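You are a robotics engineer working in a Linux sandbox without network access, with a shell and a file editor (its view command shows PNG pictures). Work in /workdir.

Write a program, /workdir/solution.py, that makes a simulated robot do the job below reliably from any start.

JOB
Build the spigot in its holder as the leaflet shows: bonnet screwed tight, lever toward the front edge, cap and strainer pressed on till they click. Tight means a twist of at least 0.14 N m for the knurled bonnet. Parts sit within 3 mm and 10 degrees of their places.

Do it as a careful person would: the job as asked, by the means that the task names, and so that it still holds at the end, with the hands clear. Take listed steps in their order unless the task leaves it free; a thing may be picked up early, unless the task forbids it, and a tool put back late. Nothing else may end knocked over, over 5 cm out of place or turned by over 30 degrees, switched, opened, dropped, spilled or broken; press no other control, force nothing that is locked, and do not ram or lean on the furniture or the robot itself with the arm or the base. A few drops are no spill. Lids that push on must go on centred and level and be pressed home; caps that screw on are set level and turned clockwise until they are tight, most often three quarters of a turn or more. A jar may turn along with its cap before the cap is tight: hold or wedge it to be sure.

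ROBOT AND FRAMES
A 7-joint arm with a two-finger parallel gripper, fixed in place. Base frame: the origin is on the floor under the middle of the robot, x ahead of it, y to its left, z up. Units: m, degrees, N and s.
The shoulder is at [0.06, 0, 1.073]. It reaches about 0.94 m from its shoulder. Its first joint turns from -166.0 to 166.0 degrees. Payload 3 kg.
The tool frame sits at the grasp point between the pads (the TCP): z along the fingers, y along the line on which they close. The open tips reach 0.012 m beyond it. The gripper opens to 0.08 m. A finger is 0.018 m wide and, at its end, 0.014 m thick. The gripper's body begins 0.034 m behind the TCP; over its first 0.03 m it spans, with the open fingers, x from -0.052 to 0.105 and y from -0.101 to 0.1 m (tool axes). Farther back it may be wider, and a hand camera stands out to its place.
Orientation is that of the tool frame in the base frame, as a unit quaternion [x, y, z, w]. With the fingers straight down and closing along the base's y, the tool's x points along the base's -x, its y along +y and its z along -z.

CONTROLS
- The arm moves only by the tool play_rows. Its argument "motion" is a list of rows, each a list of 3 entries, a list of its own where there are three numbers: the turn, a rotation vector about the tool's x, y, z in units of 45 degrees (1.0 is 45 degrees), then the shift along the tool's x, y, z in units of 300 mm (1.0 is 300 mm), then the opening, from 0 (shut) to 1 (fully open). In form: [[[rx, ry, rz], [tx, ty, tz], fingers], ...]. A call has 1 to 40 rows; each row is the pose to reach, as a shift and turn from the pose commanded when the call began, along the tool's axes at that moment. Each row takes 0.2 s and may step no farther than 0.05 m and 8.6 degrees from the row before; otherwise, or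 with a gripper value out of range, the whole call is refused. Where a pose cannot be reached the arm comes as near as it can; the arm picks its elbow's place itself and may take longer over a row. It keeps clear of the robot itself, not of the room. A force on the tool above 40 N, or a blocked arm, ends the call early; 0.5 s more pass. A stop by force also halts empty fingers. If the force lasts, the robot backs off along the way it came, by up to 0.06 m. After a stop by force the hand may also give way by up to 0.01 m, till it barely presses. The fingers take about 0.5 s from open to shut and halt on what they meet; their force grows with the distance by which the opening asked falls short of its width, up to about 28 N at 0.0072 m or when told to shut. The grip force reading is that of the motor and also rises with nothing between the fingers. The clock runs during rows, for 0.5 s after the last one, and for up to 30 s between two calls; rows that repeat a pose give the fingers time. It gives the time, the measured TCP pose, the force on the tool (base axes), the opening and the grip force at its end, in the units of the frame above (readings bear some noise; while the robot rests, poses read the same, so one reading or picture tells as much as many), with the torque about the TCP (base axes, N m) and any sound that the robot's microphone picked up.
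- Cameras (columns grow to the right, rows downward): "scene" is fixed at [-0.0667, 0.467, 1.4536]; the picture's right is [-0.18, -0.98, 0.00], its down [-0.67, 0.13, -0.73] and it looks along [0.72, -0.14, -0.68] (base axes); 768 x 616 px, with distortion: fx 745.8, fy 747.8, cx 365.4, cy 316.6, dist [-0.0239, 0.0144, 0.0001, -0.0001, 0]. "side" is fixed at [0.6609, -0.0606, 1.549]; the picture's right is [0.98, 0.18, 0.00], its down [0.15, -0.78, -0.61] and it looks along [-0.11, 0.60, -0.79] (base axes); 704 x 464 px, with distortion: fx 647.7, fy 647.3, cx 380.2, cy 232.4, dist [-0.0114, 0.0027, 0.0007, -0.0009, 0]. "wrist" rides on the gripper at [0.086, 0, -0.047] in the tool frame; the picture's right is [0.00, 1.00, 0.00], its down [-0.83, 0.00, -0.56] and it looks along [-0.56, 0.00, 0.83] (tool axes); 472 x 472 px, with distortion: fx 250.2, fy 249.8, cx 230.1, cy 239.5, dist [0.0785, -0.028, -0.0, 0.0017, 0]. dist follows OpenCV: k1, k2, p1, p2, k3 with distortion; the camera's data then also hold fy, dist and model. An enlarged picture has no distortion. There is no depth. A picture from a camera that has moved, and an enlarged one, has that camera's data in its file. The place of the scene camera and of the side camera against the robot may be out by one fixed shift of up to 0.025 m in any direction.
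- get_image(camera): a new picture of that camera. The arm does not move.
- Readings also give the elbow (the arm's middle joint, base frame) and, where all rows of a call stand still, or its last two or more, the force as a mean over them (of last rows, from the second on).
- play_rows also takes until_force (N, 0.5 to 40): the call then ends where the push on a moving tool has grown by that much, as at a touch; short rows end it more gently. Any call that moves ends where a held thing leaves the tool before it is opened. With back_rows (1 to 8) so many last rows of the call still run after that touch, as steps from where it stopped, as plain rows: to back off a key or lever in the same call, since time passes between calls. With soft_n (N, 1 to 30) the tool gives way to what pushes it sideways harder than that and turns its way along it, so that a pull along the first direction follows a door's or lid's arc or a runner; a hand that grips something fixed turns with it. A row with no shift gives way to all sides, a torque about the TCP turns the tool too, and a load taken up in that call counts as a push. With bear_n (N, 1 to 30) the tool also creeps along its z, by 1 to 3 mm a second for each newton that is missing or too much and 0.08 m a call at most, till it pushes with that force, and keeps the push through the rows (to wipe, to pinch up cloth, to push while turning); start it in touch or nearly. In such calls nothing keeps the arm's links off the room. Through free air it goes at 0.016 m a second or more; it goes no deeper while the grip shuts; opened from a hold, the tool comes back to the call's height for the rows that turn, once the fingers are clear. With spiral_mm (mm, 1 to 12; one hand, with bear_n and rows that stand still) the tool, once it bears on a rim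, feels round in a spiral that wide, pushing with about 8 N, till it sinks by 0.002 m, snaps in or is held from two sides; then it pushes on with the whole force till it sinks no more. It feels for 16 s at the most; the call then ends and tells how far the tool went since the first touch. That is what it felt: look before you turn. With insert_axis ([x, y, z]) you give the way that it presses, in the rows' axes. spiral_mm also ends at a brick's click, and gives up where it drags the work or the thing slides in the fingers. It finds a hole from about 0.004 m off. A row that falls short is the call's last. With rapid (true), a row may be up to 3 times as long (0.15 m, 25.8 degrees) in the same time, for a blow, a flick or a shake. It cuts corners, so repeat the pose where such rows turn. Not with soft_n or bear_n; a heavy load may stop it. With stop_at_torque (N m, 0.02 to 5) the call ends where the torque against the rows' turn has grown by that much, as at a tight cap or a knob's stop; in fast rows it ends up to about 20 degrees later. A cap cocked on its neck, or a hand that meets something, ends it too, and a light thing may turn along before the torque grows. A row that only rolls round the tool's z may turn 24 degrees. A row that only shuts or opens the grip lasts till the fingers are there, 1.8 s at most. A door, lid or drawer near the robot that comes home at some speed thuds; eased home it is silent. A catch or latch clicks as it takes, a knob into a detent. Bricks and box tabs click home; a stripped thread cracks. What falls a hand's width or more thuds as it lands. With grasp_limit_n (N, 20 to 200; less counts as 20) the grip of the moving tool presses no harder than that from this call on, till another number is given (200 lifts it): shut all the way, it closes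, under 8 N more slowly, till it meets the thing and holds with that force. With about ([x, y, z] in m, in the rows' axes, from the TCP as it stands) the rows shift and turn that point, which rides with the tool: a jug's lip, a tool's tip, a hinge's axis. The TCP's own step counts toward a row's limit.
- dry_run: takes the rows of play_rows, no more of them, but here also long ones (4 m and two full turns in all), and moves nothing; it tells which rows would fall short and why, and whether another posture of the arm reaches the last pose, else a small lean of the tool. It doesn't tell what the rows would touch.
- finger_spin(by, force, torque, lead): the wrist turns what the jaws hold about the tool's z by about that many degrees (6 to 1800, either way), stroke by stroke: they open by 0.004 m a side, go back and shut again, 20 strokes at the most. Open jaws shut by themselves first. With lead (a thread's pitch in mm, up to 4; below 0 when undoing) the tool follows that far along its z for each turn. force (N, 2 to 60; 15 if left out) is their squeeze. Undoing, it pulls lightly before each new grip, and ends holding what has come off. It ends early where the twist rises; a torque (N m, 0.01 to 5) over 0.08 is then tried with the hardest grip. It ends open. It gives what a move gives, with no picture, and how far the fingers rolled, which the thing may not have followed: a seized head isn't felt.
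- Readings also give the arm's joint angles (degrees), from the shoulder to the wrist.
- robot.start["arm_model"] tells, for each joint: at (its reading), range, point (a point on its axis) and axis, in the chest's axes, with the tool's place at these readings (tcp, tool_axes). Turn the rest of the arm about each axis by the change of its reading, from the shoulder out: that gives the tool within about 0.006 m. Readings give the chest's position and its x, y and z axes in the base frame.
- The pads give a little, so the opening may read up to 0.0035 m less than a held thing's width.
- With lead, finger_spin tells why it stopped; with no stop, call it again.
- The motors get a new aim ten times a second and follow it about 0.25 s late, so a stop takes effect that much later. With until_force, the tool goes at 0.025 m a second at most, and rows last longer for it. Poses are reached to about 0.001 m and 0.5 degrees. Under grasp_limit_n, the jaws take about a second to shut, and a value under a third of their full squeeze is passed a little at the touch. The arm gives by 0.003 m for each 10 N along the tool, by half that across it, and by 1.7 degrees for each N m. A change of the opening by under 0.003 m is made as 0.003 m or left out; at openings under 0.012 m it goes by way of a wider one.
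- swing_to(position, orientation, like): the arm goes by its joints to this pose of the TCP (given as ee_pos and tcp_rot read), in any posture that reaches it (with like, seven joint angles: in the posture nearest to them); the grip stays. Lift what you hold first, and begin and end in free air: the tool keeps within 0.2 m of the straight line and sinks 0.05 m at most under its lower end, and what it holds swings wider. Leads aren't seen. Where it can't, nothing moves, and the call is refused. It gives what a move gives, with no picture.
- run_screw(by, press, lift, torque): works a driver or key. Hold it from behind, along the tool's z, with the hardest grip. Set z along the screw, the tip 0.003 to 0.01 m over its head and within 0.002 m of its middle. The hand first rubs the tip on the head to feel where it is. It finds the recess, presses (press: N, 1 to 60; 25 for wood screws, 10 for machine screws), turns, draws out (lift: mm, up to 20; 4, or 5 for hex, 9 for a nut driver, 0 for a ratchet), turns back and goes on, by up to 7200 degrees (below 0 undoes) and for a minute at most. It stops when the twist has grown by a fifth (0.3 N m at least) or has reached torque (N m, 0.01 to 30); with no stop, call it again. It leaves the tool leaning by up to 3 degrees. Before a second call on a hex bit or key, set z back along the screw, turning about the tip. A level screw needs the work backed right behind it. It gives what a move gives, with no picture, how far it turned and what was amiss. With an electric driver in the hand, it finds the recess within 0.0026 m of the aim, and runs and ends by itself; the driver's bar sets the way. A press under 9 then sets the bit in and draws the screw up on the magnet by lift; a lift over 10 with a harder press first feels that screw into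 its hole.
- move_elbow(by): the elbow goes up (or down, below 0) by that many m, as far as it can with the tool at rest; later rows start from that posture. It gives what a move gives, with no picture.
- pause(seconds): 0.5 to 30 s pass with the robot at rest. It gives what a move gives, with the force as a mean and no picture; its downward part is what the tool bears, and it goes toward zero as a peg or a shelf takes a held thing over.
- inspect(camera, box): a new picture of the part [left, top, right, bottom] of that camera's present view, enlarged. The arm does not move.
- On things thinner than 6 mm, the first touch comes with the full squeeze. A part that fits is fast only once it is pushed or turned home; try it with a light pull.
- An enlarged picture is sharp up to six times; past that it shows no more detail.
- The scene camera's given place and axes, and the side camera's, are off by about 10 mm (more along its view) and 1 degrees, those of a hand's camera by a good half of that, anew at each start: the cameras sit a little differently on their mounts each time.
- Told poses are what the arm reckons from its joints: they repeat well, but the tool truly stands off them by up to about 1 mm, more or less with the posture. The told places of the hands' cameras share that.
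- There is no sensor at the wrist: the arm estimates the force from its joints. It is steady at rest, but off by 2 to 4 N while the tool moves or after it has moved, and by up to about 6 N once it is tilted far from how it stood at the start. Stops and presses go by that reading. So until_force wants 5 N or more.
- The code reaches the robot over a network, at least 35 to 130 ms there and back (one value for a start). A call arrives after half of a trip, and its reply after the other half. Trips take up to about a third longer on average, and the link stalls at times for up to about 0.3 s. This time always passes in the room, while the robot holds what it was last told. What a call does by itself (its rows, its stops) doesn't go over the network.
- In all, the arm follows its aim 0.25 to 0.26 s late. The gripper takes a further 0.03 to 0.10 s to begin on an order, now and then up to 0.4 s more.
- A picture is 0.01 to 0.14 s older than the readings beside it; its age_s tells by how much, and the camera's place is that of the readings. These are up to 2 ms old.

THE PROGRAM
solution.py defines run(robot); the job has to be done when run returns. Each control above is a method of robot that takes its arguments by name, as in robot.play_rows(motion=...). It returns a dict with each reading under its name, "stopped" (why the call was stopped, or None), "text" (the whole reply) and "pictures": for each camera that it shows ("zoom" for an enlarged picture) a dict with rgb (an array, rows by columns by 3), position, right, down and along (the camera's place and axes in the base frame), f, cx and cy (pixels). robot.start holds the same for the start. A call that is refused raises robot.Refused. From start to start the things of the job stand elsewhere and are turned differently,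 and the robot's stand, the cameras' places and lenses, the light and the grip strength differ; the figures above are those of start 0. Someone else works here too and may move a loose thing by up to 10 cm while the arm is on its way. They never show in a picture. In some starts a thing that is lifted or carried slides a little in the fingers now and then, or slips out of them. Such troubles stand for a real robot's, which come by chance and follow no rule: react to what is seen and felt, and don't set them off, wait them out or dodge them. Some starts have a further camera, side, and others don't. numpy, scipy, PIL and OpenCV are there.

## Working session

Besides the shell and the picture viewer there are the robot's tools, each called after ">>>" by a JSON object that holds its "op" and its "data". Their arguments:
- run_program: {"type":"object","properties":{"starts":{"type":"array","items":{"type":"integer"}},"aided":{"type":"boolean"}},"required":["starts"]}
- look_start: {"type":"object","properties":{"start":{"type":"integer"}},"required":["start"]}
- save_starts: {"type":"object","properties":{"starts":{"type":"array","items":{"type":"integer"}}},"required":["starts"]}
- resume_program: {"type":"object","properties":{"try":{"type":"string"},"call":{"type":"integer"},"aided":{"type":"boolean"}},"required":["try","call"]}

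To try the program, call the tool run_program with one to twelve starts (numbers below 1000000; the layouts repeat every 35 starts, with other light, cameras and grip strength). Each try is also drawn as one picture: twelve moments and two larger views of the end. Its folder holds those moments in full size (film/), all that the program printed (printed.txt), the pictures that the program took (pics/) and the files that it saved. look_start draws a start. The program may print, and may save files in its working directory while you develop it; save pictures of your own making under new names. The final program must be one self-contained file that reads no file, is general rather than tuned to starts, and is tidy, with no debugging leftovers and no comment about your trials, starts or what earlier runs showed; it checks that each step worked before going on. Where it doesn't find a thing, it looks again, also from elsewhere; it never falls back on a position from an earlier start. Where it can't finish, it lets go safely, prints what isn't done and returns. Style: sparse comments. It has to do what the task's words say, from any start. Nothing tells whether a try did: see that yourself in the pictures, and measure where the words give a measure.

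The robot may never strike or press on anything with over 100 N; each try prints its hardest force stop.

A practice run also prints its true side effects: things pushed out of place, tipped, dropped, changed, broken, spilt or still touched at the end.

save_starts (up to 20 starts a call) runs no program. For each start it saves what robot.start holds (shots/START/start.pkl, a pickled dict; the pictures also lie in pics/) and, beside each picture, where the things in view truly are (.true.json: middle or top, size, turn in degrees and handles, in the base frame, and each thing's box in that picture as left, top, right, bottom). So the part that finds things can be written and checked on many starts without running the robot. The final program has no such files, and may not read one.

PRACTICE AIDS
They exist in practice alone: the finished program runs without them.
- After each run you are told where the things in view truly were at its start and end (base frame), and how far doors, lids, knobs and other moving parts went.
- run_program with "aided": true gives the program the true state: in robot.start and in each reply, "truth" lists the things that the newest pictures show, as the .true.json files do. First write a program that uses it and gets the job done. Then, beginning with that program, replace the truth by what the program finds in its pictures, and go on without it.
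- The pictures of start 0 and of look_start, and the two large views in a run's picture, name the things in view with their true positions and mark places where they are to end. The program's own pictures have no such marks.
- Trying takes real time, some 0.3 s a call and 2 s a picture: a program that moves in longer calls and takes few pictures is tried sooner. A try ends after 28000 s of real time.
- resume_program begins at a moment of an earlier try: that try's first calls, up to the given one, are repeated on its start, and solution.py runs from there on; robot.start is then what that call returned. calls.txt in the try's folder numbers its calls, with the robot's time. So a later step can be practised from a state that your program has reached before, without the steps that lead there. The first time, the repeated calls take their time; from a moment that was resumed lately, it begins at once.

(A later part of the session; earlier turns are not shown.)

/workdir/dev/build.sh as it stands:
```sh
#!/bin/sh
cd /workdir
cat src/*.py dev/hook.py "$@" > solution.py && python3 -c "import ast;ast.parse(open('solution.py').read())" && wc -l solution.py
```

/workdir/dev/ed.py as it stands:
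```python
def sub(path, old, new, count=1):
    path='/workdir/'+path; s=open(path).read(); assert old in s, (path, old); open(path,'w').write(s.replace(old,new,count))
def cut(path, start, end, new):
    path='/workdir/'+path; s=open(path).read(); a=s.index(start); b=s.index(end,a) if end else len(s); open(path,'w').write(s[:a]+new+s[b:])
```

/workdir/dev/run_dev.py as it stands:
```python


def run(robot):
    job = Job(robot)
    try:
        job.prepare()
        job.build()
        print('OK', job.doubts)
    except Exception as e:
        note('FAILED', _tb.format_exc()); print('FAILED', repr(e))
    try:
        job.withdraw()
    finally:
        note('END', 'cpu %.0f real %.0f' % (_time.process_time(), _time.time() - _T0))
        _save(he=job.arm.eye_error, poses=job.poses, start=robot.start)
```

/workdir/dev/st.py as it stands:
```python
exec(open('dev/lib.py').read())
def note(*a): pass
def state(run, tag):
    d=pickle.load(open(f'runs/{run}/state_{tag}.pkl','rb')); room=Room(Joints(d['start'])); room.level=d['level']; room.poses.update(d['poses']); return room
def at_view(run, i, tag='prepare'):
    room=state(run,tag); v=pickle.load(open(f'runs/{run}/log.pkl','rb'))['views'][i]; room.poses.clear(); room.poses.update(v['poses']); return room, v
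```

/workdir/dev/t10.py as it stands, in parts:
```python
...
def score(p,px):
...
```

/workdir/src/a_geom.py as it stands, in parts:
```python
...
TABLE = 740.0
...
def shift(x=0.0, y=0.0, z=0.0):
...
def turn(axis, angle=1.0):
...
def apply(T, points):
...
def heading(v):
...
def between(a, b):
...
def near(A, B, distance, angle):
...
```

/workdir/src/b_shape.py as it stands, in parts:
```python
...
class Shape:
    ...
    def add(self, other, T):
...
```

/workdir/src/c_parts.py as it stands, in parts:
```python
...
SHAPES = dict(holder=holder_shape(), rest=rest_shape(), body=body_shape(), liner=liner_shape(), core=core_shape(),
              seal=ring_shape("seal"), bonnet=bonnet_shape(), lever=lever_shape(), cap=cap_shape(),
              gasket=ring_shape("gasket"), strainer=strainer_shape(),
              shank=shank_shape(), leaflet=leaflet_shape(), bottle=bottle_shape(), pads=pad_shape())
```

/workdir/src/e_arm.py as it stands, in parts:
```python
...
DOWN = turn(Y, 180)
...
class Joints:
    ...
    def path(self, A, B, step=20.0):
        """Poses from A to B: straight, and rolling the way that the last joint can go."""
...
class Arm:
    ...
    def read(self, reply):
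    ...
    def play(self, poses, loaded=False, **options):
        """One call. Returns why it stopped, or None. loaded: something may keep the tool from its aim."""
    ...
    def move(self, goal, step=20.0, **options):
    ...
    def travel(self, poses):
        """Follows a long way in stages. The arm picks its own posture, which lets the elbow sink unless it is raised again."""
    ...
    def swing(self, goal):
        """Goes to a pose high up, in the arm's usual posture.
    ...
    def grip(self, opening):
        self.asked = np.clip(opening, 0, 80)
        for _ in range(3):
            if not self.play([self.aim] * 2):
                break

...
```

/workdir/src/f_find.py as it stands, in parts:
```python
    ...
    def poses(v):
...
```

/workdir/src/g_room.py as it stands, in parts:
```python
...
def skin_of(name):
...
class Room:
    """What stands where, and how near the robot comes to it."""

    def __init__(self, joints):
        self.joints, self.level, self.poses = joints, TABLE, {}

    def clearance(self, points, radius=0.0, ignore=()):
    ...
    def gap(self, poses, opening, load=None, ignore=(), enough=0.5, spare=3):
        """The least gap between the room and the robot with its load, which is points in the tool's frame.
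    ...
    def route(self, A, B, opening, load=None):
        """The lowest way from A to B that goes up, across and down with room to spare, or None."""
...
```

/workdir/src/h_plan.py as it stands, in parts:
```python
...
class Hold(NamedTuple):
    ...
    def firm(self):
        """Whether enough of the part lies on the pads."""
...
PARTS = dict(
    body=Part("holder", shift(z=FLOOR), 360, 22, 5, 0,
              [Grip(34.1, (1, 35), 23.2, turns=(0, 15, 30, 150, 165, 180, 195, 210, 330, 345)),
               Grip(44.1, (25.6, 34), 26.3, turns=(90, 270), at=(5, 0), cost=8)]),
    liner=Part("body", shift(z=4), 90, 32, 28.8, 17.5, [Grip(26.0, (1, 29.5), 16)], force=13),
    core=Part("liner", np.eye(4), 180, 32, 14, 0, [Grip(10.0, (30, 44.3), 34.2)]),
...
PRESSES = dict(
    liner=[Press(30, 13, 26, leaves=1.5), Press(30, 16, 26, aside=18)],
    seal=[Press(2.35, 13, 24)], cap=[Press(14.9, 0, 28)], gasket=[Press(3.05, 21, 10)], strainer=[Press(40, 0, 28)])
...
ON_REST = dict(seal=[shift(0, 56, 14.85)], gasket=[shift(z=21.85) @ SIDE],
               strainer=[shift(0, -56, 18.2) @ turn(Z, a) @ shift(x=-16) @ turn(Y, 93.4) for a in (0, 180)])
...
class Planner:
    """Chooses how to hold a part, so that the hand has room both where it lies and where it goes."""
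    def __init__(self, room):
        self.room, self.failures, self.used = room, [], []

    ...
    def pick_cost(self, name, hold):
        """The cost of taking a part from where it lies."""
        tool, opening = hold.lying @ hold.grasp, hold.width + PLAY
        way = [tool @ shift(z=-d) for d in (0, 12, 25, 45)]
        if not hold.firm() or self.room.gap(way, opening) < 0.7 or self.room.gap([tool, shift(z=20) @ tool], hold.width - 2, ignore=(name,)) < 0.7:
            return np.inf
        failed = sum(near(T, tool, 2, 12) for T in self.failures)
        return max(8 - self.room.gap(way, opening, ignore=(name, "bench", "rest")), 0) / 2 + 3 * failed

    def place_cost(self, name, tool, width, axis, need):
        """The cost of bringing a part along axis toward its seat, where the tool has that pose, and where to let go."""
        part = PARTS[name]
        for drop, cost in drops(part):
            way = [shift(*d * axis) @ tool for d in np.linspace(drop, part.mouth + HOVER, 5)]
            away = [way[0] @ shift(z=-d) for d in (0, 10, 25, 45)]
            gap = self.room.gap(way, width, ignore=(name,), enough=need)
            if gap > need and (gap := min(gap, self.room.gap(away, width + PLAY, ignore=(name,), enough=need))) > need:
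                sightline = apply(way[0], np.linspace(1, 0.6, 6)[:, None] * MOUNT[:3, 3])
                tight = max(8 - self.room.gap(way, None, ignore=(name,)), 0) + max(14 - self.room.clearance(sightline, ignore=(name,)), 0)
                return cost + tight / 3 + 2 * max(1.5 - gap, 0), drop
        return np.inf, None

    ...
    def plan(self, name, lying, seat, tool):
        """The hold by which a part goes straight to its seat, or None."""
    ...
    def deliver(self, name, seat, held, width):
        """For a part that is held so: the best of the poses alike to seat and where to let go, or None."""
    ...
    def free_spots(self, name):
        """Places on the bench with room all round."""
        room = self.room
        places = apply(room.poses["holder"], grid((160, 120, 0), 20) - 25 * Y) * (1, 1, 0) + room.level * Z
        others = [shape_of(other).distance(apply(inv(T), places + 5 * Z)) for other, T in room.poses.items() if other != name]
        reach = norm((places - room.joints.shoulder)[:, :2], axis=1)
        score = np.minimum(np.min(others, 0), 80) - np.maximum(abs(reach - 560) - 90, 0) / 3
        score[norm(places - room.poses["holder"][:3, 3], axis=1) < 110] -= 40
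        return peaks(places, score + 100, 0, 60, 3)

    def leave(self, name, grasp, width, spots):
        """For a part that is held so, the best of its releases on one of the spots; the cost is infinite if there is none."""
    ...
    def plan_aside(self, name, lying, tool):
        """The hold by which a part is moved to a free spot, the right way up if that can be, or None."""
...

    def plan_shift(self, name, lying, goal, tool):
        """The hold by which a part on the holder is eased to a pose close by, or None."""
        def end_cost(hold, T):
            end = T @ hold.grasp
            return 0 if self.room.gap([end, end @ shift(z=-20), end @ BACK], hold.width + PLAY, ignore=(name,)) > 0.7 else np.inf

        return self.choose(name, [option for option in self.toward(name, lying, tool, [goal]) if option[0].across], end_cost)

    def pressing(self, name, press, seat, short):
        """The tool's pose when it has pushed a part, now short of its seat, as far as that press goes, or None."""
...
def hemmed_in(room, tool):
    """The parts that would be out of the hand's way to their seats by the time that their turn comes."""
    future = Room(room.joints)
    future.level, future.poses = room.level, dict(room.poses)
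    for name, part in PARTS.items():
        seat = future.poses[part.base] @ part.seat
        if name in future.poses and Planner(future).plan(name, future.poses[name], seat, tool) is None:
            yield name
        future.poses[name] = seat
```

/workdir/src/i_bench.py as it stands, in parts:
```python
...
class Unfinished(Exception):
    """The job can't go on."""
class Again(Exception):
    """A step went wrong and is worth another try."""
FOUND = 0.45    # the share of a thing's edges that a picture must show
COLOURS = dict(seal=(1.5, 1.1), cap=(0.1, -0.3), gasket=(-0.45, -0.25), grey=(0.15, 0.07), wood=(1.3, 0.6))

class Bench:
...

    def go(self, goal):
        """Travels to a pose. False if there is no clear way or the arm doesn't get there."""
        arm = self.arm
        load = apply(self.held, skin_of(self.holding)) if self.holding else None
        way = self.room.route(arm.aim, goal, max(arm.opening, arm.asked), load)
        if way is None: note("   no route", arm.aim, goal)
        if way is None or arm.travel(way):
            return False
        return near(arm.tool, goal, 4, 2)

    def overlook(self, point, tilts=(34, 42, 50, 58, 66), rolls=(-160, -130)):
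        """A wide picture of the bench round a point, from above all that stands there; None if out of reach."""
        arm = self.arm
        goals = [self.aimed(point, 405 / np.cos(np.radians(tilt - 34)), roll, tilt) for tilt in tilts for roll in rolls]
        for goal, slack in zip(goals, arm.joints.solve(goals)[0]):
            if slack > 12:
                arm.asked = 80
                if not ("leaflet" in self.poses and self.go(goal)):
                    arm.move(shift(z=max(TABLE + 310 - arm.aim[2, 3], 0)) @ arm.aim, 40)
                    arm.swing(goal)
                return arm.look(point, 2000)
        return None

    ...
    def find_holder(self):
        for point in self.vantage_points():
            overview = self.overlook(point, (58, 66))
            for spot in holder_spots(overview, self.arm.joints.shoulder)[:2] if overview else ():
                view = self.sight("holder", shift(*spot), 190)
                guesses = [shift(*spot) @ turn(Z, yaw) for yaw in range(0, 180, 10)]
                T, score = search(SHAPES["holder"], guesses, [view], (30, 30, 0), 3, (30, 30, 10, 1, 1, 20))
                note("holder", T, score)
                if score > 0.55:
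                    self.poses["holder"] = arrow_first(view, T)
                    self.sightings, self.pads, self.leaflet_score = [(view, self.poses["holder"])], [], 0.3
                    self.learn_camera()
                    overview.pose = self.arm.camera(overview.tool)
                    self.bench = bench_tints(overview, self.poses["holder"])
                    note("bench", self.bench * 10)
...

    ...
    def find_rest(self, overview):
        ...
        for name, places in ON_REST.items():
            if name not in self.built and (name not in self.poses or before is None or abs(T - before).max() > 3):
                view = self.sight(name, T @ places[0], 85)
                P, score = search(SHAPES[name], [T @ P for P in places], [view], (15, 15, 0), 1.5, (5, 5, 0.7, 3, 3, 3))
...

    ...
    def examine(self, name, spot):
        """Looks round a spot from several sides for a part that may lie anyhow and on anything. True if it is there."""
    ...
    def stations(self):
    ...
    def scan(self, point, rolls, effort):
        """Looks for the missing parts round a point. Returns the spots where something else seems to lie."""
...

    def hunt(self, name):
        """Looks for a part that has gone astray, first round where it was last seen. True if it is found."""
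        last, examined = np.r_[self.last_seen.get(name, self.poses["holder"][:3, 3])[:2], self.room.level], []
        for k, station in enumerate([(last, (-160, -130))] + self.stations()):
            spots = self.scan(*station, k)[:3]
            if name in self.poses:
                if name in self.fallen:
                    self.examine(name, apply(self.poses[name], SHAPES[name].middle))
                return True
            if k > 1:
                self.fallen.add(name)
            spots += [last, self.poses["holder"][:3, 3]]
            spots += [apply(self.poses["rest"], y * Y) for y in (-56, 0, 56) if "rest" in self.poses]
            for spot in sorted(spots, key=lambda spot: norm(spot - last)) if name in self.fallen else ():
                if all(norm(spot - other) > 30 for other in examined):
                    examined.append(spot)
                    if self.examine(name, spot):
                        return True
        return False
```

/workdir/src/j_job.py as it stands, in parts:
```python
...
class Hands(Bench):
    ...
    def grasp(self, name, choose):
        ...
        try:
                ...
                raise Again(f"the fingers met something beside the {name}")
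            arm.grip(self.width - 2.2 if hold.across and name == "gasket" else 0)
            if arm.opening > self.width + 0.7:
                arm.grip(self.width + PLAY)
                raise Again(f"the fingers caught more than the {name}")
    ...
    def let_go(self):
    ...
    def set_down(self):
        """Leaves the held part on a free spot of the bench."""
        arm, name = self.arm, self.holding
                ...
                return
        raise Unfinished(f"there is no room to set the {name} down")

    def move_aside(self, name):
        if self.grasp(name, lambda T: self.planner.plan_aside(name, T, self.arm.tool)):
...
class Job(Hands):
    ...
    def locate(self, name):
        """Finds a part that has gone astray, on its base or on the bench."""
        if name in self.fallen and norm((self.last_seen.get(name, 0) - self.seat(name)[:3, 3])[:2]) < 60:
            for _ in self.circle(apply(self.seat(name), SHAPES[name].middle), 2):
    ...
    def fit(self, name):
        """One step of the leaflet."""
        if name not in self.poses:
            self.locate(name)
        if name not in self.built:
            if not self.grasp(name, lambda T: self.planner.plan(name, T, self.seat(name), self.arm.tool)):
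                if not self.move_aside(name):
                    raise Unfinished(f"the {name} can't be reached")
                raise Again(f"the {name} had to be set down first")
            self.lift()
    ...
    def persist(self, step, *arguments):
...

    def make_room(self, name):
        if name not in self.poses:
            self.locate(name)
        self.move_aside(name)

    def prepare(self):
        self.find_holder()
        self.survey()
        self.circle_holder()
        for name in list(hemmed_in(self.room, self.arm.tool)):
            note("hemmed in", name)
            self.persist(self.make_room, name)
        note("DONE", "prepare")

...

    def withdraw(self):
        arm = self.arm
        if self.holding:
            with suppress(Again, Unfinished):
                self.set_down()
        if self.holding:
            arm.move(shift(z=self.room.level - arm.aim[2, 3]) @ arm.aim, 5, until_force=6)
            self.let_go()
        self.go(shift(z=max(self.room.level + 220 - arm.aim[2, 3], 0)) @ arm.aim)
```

```bash
cd /workdir; python3 - <<'E'
exec(open('dev/ed.py').read())
sub('src/i_bench.py','wood=(1.3, 0.6)','wood=(0.95, 0.42)')
sub('src/e_arm.py','''            if not self.play([self.aim] * 2):
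                break''','''            if not self.play([self.aim] * 2) or abs(self.opening - self.asked) < 3:
                break''')
cut('src/h_plan.py','        if not hold.firm() or self.room.gap(way, opening)','    def place_cost','''        if not hold.firm() or self.room.gap(way, opening) < 0.7:
            return np.inf
        shut = self.room.gap([tool, shift(z=20) @ tool], max(hold.width - 5, 0), ignore=(name, "bench"))
        tight = max(8 - self.room.gap(way, opening, ignore=(name, "bench", "rest")), 0) / 2 + 2 * max(2 - shut, 0)
        return np.inf if shut < 0.7 else tight + 3 * sum(near(T, tool, 2, 12) for T in self.failures)

''')
sub('src/j_job.py','''            arm.grip(self.width - 2.2 if hold.across and name == "gasket" else 0)
            if arm.opening > self.width + 0.7:
''','''            lightly = hold.across and name == "gasket"
            arm.grip(self.width - 2.2 if lightly else 0)
            if arm.opening > self.width + 0.7 or lightly and arm.reply["grasp_force"] > 15:
''')
E
sed -n '20,50p' runs/047_start24/notes.txt | cut -c1-170; sed -n '36,46p' runs/047_start24/calls.txt; ls runs/047_start24/film
```

```text
c34    stayed 0.77 [-0.5, 1.0, 0.2] moved 0.77 [-0.5, 1.0, 0.2]
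c34 body lies [218.5 371.3 739.7 | z 0.001 -0.001 1.000 yaw -15.5] 0.77 change [-0.54 1.04 0.18 | 0.1 0.1 0.4] #20
c34 body plan lean 0 roll -68 G [0.0 -0.0 35.2 | z -0.000 0.000 -1.000 yaw -30.0] 34.10
c37    stayed 0.73 [-0.1, 0.1, 0.2] moved 0.73 [-0.1, 0.1, 0.2]
c37 body lies [218.5 371.4 739.9 | z -0.001 -0.002 1.000 yaw -15.5] 0.73 change [-0.11 0.10 0.22 | 0.1 -0.0 -0.1] #21
c41 in hand [-0.2 -0.5 35.8 | z 0.005 0.006 -1.000 yaw -29.9] 0.76 change [-0.4, -0.1, -0.0] [0.2, -0.5, 0.1] open 33.70 27.60 #22
c41 body deliver lean 0 roll -83 drop 0.0
c42    stopped: stopped in row 7: the held thing left the tool; the commanded pose is now the measured one [2.4, -0.7, 0.2]
c42 AGAIN the body has left the fingers
c43    heard thud, thud in play_rows
c46 spot [-155.00 -85.00 14.00 | 0.0 0.0 -0.5] None 0 #24
c47 spot [-365.00 -35.00 14.00 | 0.0 0.0 -0.5] None 0 #25
c48 spot [-270.00 20.00 14.00 | 0.0 0.0 -0.5] None 0 #26
c49 spot [-265.00 105.00 14.00 | 0.0 0.0 -0.5] None 0 #27
c50 spot [-215.00 -60.00 14.00 | 0.0 0.0 -0.5] None 0 #28
c51 spot [-205.00 -90.00 14.00 | 0.0 0.0 -0.5] None 0 #29
c52 spot [-160.00 -210.00 14.00 | 0.0 0.0 -0.5] None 0 #30
c53 spot [20.00 -95.00 14.00 | 0.0 0.0 -0.5] None 0 #31
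c54 spot [-125.00 90.00 14.00 | 0.0 0.0 -0.5] None 0 #32
c62       try [303.3 515.4 786.0 | z -0.922 -0.387 -0.010 yaw 112.6] [0.7, 4.1, 0.4] [8.8, 1.0, 6.4] -9.70
c62       try [299.9 509.8 782.1 | z -0.961 -0.187 0.202 yaw 103.7] [1.0, 2.1, 1.0] [8.9, 1.7, 6.4] -9.07
c62       try [298.4 508.5 783.7 | z -0.973 -0.163 0.162 yaw 101.8] [0.9, 2.2, 1.0] [9.1, 2.3, 6.0] -9.02
c62       try [303.1 511.7 787.2 | z -0.954 -0.289 0.075 yaw 107.8] [0.7, 1.4, 0.9] [8.6, 1.1, 6.6] -7.78
c62 examined body [-33.95 -84.36 0.02 | 0.0 0.0 -0.5] None 0.45
c71    elbow raised 52.95 [88.9, 26.8, -21.6, 115.0, 15.4, 44.2, 1.1]
c73       try [275.8 554.6 789.9 | z 0.983 0.072 -0.167 yaw 118.3] [2.0, 4.0, 2.7] [3.5, 0.8, 7.9] -13.02
c73       try [277.5 556.1 793.7 | z 0.980 0.020 -0.199 yaw 117.1] [2.7, 3.8, 1.0] [4.3, 0.6, 8.3] -12.87
c73       try [275.8 557.7 790.4 | z 0.988 -0.036 -0.152 yaw 101.4] [1.8, 3.2, 0.6] [4.1, 0.8, 7.7] -13.00
c73       try [278.7 556.3 793.6 | z 0.983 -0.058 -0.172 yaw 102.1] [2.5, 3.1, 0.7] [3.9, 1.1, 7.8] -13.02
c73 examined body [-0.00 0.00 0.00 | 0.0 0.0 -0.5] None 0.45
c83       try [127.7 461.5 752.5 | z 0.451 -0.891 0.056 yaw -141.2] [0.1, 0.9, 0.2] [10.0, 10.0, 10.0] -47.33
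36 71.6 s play_rows
37 71.7 s inspect
38 74.9 s play_rows
39 76.0 s play_rows
40 77.6 s play_rows
41 77.7 s inspect
42 80.2 s play_rows
43 83.0 s play_rows
44 84.8 s play_rows
45 84.8 s inspect
46 85.4 s inspect
00_0s.png
01_28s.png
02_65s.png
03_104s.png
04_165s.png
05_260s.png
06_439s.png
07_563s.png
08_741s.png
09_1068s.png
10_1344s.png
11_1623s.png
```

View /workdir/runs/047_start24/film.png

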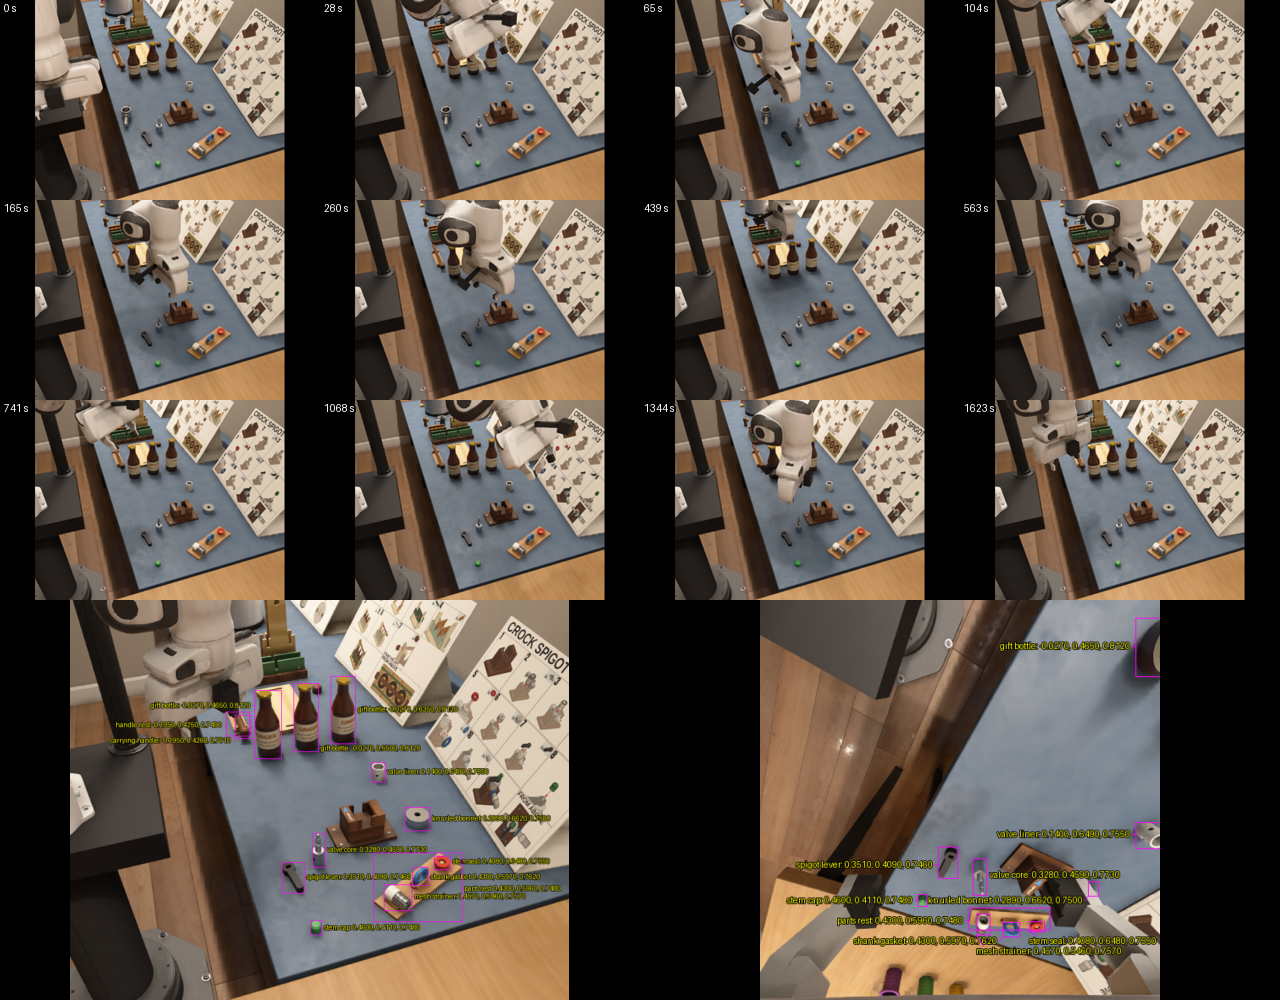

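```bash
cd /workdir; python3 - <<'E'
exec(open('dev/ed.py').read())
# ---- bench
cut('src/i_bench.py','    def go(self, goal):','    def overlook(','''    def parking(self):
        """An easy pose for the arm, high over the bench."""
        shoulder = self.arm.joints.shoulder
        return shift(*shoulder[:2], TABLE + 310) @ turn(Z, heading(self.poses["holder"][:3, 3] - shoulder)) @ shift(500) @ turn(Z, 45) @ DOWN

    def soar(self, goal):
        """Goes up above all that stands on the bench, and on to a pose there."""
        arm = self.arm
        arm.move(shift(z=max(TABLE + 310 - arm.aim[2, 3], 0)) @ arm.aim, 40)
        arm.swing(goal)

    def go(self, goal):
        """Travels to a pose; where the arm gets stuck, it begins afresh from high up. False if it doesn't get there."""
        arm = self.arm
        for retry in False, True:
            load = apply(self.held, skin_of(self.holding)) if self.holding else None
            way = self.room.route(arm.aim, goal, max(arm.opening, arm.asked), load)
            if way is None: note("   no route", arm.aim, goal)
            if way is None:
                break
            stopped = arm.travel(way)
            if near(arm.tool, goal, 4, 2):
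                return True
            note("   stuck", stopped, arm.tool, goal, arm.reply["joint angles"])
            if retry or "held thing" in str(stopped):
                break
            self.soar(self.parking())
        return False

''')
sub('src/i_bench.py','''                    arm.move(shift(z=max(TABLE + 310 - arm.aim[2, 3], 0)) @ arm.aim, 40)
                    arm.swing(goal)
                return''','''                    self.soar(goal)
                return''')
sub('src/i_bench.py','self.overlook(point, (58, 66))','self.overlook(point, (58, 50, 66, 42, 34))')
sub('src/i_bench.py','''            if name not in self.built and (name not in self.poses or before is None or abs(T - before).max() > 3):
''','''            carried = before is not None and abs(T - before).max() > 3 and near(self.poses.get(name, T), before @ places[0], 40, 181)
            if name not in self.poses and name != self.holding or carried:
''')
cut('src/i_bench.py','    def hunt(self, name):',None,'''    def hunt(self, name):
        """Looks for a part that has gone astray, first round where it was last seen. True if it is found."""
        last, examined = np.r_[self.last_seen.get(name, self.poses["holder"][:3, 3])[:2], self.room.level], []
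        for k, station in enumerate([(last, (-160, -130))] + self.stations()):
            spots = self.scan(*station, k)[:3]
            if name in self.poses and (name not in self.fallen or self.examine(name, apply(self.poses.pop(name), SHAPES[name].middle))):
                return True
            if k > 1:
                self.fallen.add(name)
            spots += [last, self.poses["holder"][:3, 3]]
            spots += [apply(self.poses["rest"], y * Y) for y in (-56, 0, 56) if "rest" in self.poses]
            for spot in sorted(spots, key=lambda spot: norm(spot - last)) if name in self.fallen else ():
                if len(examined) < 14 and all(norm(spot - other) > 30 for other in examined):
                    examined.append(spot)
                    if self.examine(name, spot):
                        return True
        return False
''')
# ---- planner
sub('src/h_plan.py','self.room, self.failures, self.used = room, [], []','self.room, self.failures, self.used, self.crowded = room, [], [], []')
sub('src/h_plan.py','''        score[norm(places - room.poses["holder"][:3, 3], axis=1) < 110] -= 40
''','''        score[norm(places - room.poses["holder"][:3, 3], axis=1) < 110] -= 40
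        for point in self.crowded:
            score[norm(places - point, axis=1) < 160] -= 40
''')
sub('src/h_plan.py','''    def plan_shift(''','''    def blocker(self, name, loose, tool):
        """A loose part that keeps the hand from another, or None."""
        room, lying = self.room.copy(), self.room.poses[name]
        for other in sorted(loose, key=lambda other: norm((room.poses[other] - lying)[:3, 3]))[:5]:
            del room.poses[other]
            if Planner(room).plan_aside(name, lying, tool):
                return other
        return None

    def plan_shift(''')
sub('src/h_plan.py','''    future = Room(room.joints)
    future.level, future.poses = room.level, dict(room.poses)
''','''    future = room.copy()
''')
sub('src/g_room.py','''    def __init__(self, joints):
        self.joints, self.level, self.poses = joints, TABLE, {}
''','''    def __init__(self, joints, level=TABLE, poses=()):
        self.joints, self.level, self.poses = joints, level, dict(poses)

    def copy(self):
        return Room(self.joints, self.level, self.poses)
''')
# ---- job
sub('src/j_job.py','''                if not self.move_aside(name):
                    raise Unfinished(f"the {name} can't be reached")
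                raise Again''','''                self.make_room(name)
                raise Again''')
cut('src/j_job.py','    def make_room(self, name):','    def prepare(','''    def make_room(self, name):
        """Moves a part to a free spot, or first a neighbour that is in the hand's way."""
        self.locate(name)
        if not self.move_aside(name):
            loose = [other for other in PARTS if other in self.poses and other not in self.built and other != name]
            other = self.planner.blocker(name, loose, self.arm.tool)
            note("blocker", other)
            self.planner.crowded.append(self.poses[name][:3, 3])
            if other is None or not self.move_aside(other):
                raise Unfinished(f"the {name} can't be reached")
            raise Again(f"the {other} was in the way of the {name}")

''')
sub('src/j_job.py','''        if name in self.fallen and norm((self.last_seen''','''        if name in self.poses:
            return
        if name in self.fallen and norm((self.last_seen''')
sub('src/j_job.py','''        if name not in self.poses:
            self.locate(name)
        if name not in self.built:''','''        self.locate(name)
        if name not in self.built:''')
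sub('src/j_job.py','''            self.persist(self.make_room, name)
''','''            self.persist(self.make_room, name)
''')
sub('src/j_job.py','''        self.go(shift(z=max(self.room.level + 220 - arm.aim[2, 3], 0)) @ arm.aim)''','''        if "holder" in self.poses and not self.go(self.parking()):
            self.soar(self.parking())''')
E
grep -n "def find_rest" -A26 src/i_bench.py
```

```text
173:    def find_rest(self, overview):
174-        """The rest, and whichever of its parts are still wanted and lie on it."""
175-        shape, centre = SHAPES["rest"], overview.on_level(overview.centre, self.room.level)
176-        slack, before = (10, 10, 0.3, 0, 0, 10), self.poses.get("rest")
177-        T = before
178-        if T is None or refine(shape, T, [overview], slack, (3, 1.5))[1] < FOUND:
179-            T = search(shape, [shift(*centre) @ turn(Z, a) for a in range(0, 180, 6)], [overview], (300, 300, 0), 5, slack)[0]
180-        view = self.sight("rest", T)
181-        view.screens = view.screens[:1]
182-        T, score = search(shape, [T], [view], (6, 6, 0), 2, slack)
183-        note("rest", T, score)
184-        if score < 0.55 or norm(T[:3, 3] - self.poses["holder"][:3, 3]) > 330:
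185-            return
186-        redness = tints(view)[1]
187-        self.poses["rest"] = T = max((T, T @ turn(Z, 180)), key=lambda P: P[:3, 0] @ before[:3, 0] if before is not None else
188-                                     sample(redness, view.project(apply(P, 9.5 * RING + (0, 56, 17.2)))).mean())
189-        for name, places in ON_REST.items():
190-            carried = before is not None and abs(T - before).max() > 3 and near(self.poses.get(name, T), before @ places[0], 40, 181)
191-            if name not in self.poses and name != self.holding or carried:
192-                view = self.sight(name, T @ places[0], 85)
193-                P, score = search(SHAPES[name], [T @ P for P in places], [view], (15, 15, 0), 1.5, (5, 5, 0.7, 3, 3, 3))
194-                note(name, "on rest", inv(T) @ P, score, view, [(SHAPES[name], P)])
195-                if score > FOUND and self.credible(name, P, score, view, 0.4):
196-                    self.poses[name] = P
197-
198-    def fits(self, view, spot, names, extent):
199-        """For each way in which one of the named parts can lie, its best fit round a spot: (score, name, pose)."""
```

```bash
cd /workdir; python3 - <<'E'
exec(open('dev/ed.py').read())
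sub('src/i_bench.py','''            carried = before is not None and abs(T - before).max() > 3 and near(self.poses.get(name, T), before @ places[0], 40, 181)
            if name not in self.poses and name != self.holding or carried:
''','''            if name not in self.poses or moved and name not in self.built and near(self.poses[name], before @ places[0], 40, 181):
''')
sub('src/i_bench.py','''        for name, places in ON_REST.items():
''','''        moved = before is not None and abs(T - before).max() > 3
        for name, places in ON_REST.items():
''')
sub('src/j_job.py','''                return
        raise Unfinished(f"there is no room to set the {name} down")
''','''                return
        arm.move(shift(z=self.room.level - arm.aim[2, 3]) @ arm.aim, 5, until_force=6)
        self.let_go()
        self.fallen.add(name)
''')
sub('src/j_job.py','''        """Leaves the held part on a free spot of the bench."""''','''        """Leaves the held part on a free spot of the bench, or failing that, right below."""''')
sub('src/j_job.py','''            self.persist(self.make_room, name)
''','''            with suppress(Unfinished):
                self.persist(self.make_room, name)
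''')
cut('src/j_job.py','    def withdraw(self):',None,'''    def withdraw(self):
        if self.holding:
            with suppress(Again):
                self.set_down()
        if "holder" in self.poses and not self.go(self.parking()):
            self.soar(self.parking())
''')
sub('src/j_job.py','''        for name in list(hemmed_in(self.room, self.arm.tool)):
''','''        note("DONE", "survey")
        for name in list(hemmed_in(self.room, self.arm.tool)):
''')
E
dev/build.sh dev/run_dev.py; cat > dev/t46.py <<'E'
# offline walk through the whole plan from a surveyed state
exec(open('dev/st.py').read())
def walk(room):
    pl=Planner(room); out=[]; built=[]; lean=lambda T: round(between(-Z,T[:3,2]))
    def aside(n):
        r=pl.plan_aside(n,room.poses[n],DOWN)
        if r is None: return False
        del room.poses[n]; c,g,st=pl.leave(n,r.grasp,r.width,pl.free_spots(n)); room.poses[n]=st; pl.used.append(st); out.append(f'ASIDE {n} {lean(r.lying@r.grasp)}'); return True
    def make_room(n):
        for _ in range(4):
            if aside(n): return True
            o=pl.blocker(n,[o for o in PARTS if o in room.poses and o not in built and o!=n],DOWN); pl.crowded.append(room.poses[n][:3,3])
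            if o is None or not aside(o): break
        out.append(f'STUCK {n}'); return False
    for n in list(hemmed_in(room,DOWN)): make_room(n)
    for n,p in PARTS.items():
        seat=room.poses[p.base]@p.seat
        for _ in range(4):
            if n not in room.poses: out.append(n[:3]+'?'); break
            r=pl.plan(n,room.poses[n],seat,DOWN)
            if r is not None:
                del room.poses[n]; g,drop=pl.deliver(n,seat,inv(r.grasp),r.width)
                out.append(f'{n[:3]} {lean(r.lying@r.grasp)}>{lean(g@r.grasp)}'+('' if r.width==p.grips[0].width else f'w{r.width:.0f}')+('' if drop==p.drop else f'd{drop:.0f}')); break
            if not make_room(n): break
        else: out.append('LOOP')
        room.poses[n]=seat; built.append(n)
        for press in PRESSES.get(n,[]): e=pl.pressing(n,press,seat,p.drop); out[-1]+=' pNONE' if e is None else f' p{lean(e)}'
    return '|'.join(out)
def surveyed(run):
    if os.path.exists(f'runs/{run}/state_survey.pkl'): return state(run,'survey')
    c=[int(l.split()[0][1:]) for l in open(f'runs/{run}/notes.txt') if ' calibration ' in l][-1]
    L=pickle.load(open(f'runs/{run}/log.pkl','rb'))['views']; i=[k for k,v in enumerate(L) if v['call']>c][0]
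    return at_view(run,i)[0]
if __name__=='__main__':
    for run in sys.argv[1:]:
        t=time.time(); print(run[9:],walk(surveyed(run)),f'{time.time()-t:.0f}s',flush=True)
E
export OMP_NUM_THREADS=1; (timeout 550 python3 dev/t46.py 047_start22 047_start20 047_start21 047_start25 047_start4 047_start23 047_start24 045_start16 045_start17 045_start18 045_start19 045_start2 > v/a.txt 2>&1 &  timeout 550 python3 dev/t46.py 045_start8 044_start12 044_start13 044_start15 044_start6 044_start9 043_start0 043_start1 043_start3 043_start5 043_start7 042_start10 042_start11 > v/b.txt 2>&1; wait); cat v/a.txt v/b.txt
```

```text
2182 solution.py
22 ASIDE seal 34|ASIDE core 0|ASIDE strainer 7|bod 0>0|lin 0>0 p0 p0|cor 0>0|sea 0>0 p0|bon 1>0|lev 0>0w62|cap 0>0 p0|gas 20>28 p10|str 10>11 p15 50s
20 ASIDE seal 28|bod 0>0|lin 10>10 p0 p0|cor 0>0|sea 0>0 p0|bon 0>0|lev 10>10|cap 0>0 p0|gas 30>20w6 p20|str 13>11 p0 29s
21 ASIDE seal 20|ASIDE gasket 15|bod 0>0|lin 29>29 p0 p0|cor 0>0|sea 0>0 p0|bon 1>0|lev 20>20|cap 0>0 p0|gas 25>25 p25|str 3>5d2 p15 54s
25 ASIDE seal 33|ASIDE strainer 7|bod 0>0|lin 0>0 p0 p0|cor 0>0|sea 0>0 p0|bon 0>0|lev 0>0|cap 0>0 p0|gas 29>33 p25|str 10>11 p0 35s
4 ASIDE seal 39|bod 0>0|lin 0>0 p0 p0|cor 0>0|sea 0>0 p0|bon 0>0|lev 1>0w12|cap 0>0 p0|gas 31>35 p25|str 2>5d2 p0 34s
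23 bod 0>0|lin 0>0 p0 p0|cor 0>0|sea 8>10 p0|bon 0>0|lev 1>0w12|cap 0>0 p0|gas 0>20w6 p20|str 14>11 p0 21s
24 bod 10>10|lin 0>0 p0 p0|cor 0>0|sea 1>0 p0|bon 0>0|lev 10>10|cap 0>0 p0|gas 0>25w6 p20|str 13>11 p0 28s
16 bod 0>0|lin 10>10 p0 p0|cor 29>29|sea 9>10 p0|bon 10>10|lev 10>10|cap 0>0 p0|gas 0>20w6 p20|str 14>11 p0 30s
17 ASIDE strainer 7|bod 0>0|lin 0>0 p0 p0|cor 0>0|sea 33>34 p0|bon 1>0|lev 0>0|cap 0>0 p0|gas 25>32 p35|str 20>35 p15 39s
18 bod 0>0|lin 10>10 p0 p0|cor 0>0|sea 1>0 p0|bon 9>10|lev 0>0|cap 10>10 p0|gas 0>20w6 p30|str 11>11 p0 22s
19 bod 10>10|lin 0>0 p0 p0|cor 0>0|sea 1>0 p0|bon 0>0|lev 0>0|cap 0>0 p0|gas 0>25w6 p20|str 14>11 p0 18s
2 bod 10>10|lin 10>10 p0 p0|cor 0>0|sea 1>0 p0|bon 1>0|lev 10>10|cap 0>0 p0|gas 0>20w6 p20|str 13>11 p0 23s
8 bod 0>0|lin 0>0 p0 p0|cor 0>0|sea 24>25 p0|bon 1>0|lev 0>0|cap 0>0 p0|gas 30>15w6 p25|str 4>5d2 p0 23s
12 bod 0>0|lin 10>10 p0 p0|cor 0>0|sea 2>0 p0|bon 1>0|lev 1>0|cap 0>0 p0|gas 0>20w6 p20|str 12>11 p0 30s
13 bod 0>0|lin 10>10 p0 p0|cor 0>0|sea 10>10 p0|bon 25>25|lev 0>0|cap 0>0 p0|gas 9>18d22 p25|str 13>11 p0 110s
15 ASIDE strainer 7|bod 10>10|lin 0>0 p0 p0|cor 0>0|sea 24>25 p0|bon 10>10|lev 20>20|cap 0>0 p0|gas 30>15w6 p25|str 20>28 p0 56s
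6 bod 0>0|lin 0>0 p0 p0|cor 0>0|sea 1>0 p0|bon 0>0|lev 10>10|cap 0>0 p0|gas 0>25w6 p20|str 13>11 p0 23s
9 bod 0>0|lin 0>0 p0 p0|cor 0>0|sea 1>0 p0|bon 1>0|lev 1>0w62|cap 0>0 p0|gas 15>20w6 p20|str 13>11 p0 21s
Traceback (most recent call last):
  File "/workdir/dev/t46.py", line 36, in <module>
    t=time.time(); print(run[9:],walk(surveyed(run)),f'{time.time()-t:.0f}s',flush=True)
                                      ~~~~~~~~^^^^^
  File "/workdir/dev/t46.py", line 33, in surveyed
    return at_view(run,i)[0]
           ~~~~~~~^^^^^^^
  File "<string>", line 6, in at_view
  File "<string>", line 4, in state
FileNotFoundError: [Errno 2] No such file or directory: 'runs/043_start0/state_prepare.pkl'
```

```bash
cd /workdir && ls && wc -l src/*.py solution.py && cat dev/build.sh && cat dev/run_dev.py && cat dev/hook.py && cat dev/sum.sh
```

```text
dev
pics
runs
shots
solution.py
src
start0
v
    73 src/a_geom.py
   122 src/b_shape.py
   208 src/c_parts.py
   199 src/d_vision.py
   222 src/e_arm.py
   129 src/f_find.py
    69 src/g_room.py
   333 src/h_plan.py
   309 src/i_bench.py
   439 src/j_job.py
  2182 solution.py
  4285 total
#!/bin/sh
cd /workdir
cat src/*.py dev/hook.py "$@" > solution.py && python3 -c "import ast;ast.parse(open('solution.py').read())" && wc -l solution.py


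def run(robot):
    job = Job(robot)
    try:
        job.prepare()
        job.build()
        print('OK', job.doubts)
    except Exception as e:
        note('FAILED', _tb.format_exc()); print('FAILED', repr(e))
    try:
        job.withdraw()
    finally:
        note('END', 'cpu %.0f real %.0f' % (_time.process_time(), _time.time() - _T0))
        _save(he=job.arm.eye_error, poses=job.poses, start=robot.start)


# ---- development hooks
import pickle as _pk, time as _time, os as _os, traceback as _tb
_LOG, _OV, _CALLS, _JOB = [], [], [0], []
_T0 = _time.time()
_NOTES = open('notes.txt', 'w')
def _fmt(a):
    if isinstance(a, np.ndarray) and a.shape == (4, 4):
        r = rotvec(a)
        if np.linalg.norm(r) < 12: return "[%.2f %.2f %.2f | %.1f %.1f %.1f]" % (*a[:3, 3], *r)
        return "[%.1f %.1f %.1f | z %.3f %.3f %.3f yaw %.1f]" % (*a[:3, 3], *a[:3, 2], heading(a[:3, 0]))
    if isinstance(a, np.ndarray): return str(a.round(1).tolist())
    if isinstance(a, float): return "%.2f" % a
    return str(a)
def note(*a):
    a = list(a)
    if len(a) > 1 and isinstance(a[-2], View):
        items, view = a.pop(), a.pop(); pts = []
        if a[0].strip() == 'sight': return
        for shape, T in items:
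            p, t = visible(shape, T, view)
            if len(p): pts.append((view.project(apply(T, p)), np.isfinite(gaps(view, T, p, t, max(0.2 * view.scale(apply(T, shape.middle)), 1.2))[1])))
        _LOG[view.index]['marks'] = pts; a.append('#%d' % view.index)
    print("c%d" % _CALLS[0], *[_fmt(x) for x in a], file=_NOTES, flush=True)
    if str(a[0]) == 'DONE' and _JOB: _state(_JOB[0], a[1])
def truths(arm, *names):
    return [(t['name'].split()[1], t['centre'], t['yaw'], t['tilt']) for t in arm.reply.get('truth') or [] if t['name'].split()[1] in names]
def _state(job, tag):
    _pk.dump(dict(call=_CALLS[0], poses=job.poses, built=job.built, fallen=job.fallen, he=job.arm.eye_error, level=job.room.level, asked=job.arm.asked, bias=job.arm.bias, bench=job.bench, start=job.arm.robot.start), open(f'state_{tag}.pkl', 'wb'))
_picture = Arm.picture
def _logged(self, camera, box):
    v = _picture(self, camera, box); v.index = len(_LOG)
    _LOG.append(dict(png=cv2.imencode('.png', v.rgb)[1], f=v.f, centre=v.centre, pose=v.pose, tool=getattr(v, 'tool', None), opening=self.opening,
                     truth=self.reply.get('truth'), joints=self.reply['joint angles'], t=self.reply['time_s'], call=_CALLS[0],
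                     poses=dict(_JOB[0].poses) if _JOB else None, held=(_JOB[0].holding, _JOB[0].held) if _JOB else None))
    return v
Arm.picture = _logged
_init = Bench.__init__
def _remember(self, robot):
    _JOB.append(self); _init(self, Counted(robot))
Bench.__init__ = _remember
def _save(**more):
    _pk.dump(dict(views=_LOG, **more), open('log.pkl', 'wb'))
class Counted:
    def __init__(self, robot): self._robot, self.start, self.Refused = robot, robot.start, robot.Refused
    def __getattr__(self, name):
        f = getattr(self._robot, name)
        def call(**kw):
            r = f(**kw); _CALLS[0] += 1
            if r.get('heard'): note('   heard', r['heard'], 'in', name)
            return r
        return call
class Resumed:
    def __init__(self, robot, old):
        self._robot = robot
        self.start = {**old, **robot.start, 'pictures': old['pictures'], 'arm_model': old['arm_model']}
    def __getattr__(self, name): return getattr(self._robot, name)
def restored(robot, path):
    d = _pk.load(open(path, 'rb')); job = Job(Resumed(robot, d['start'])); _CALLS[0] = d['call']
    job.poses.update(d['poses']); job.built, job.fallen, job.arm.eye_error, job.room.level, job.arm.asked = d['built'], d['fallen'], d['he'], d['level'], d['asked']
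    job.leaflet_score, job.bench = 0.9, d.get('bench', np.array([-0.2, -0.1, 5]))
    job.arm.bias = d['bias']; job.arm.read(robot.start); job.arm.aim = job.arm.tool
    return job
#!/bin/bash
for d in /workdir/runs/$1_start*; do echo "== $(basename $d)"; grep -E "AGAIN|FAILED|hemmed|END|heard|body off|lever yaw|set down|no route|passed its limit|blocked" $d/notes.txt | cut -c1-${W:-110}; done
```

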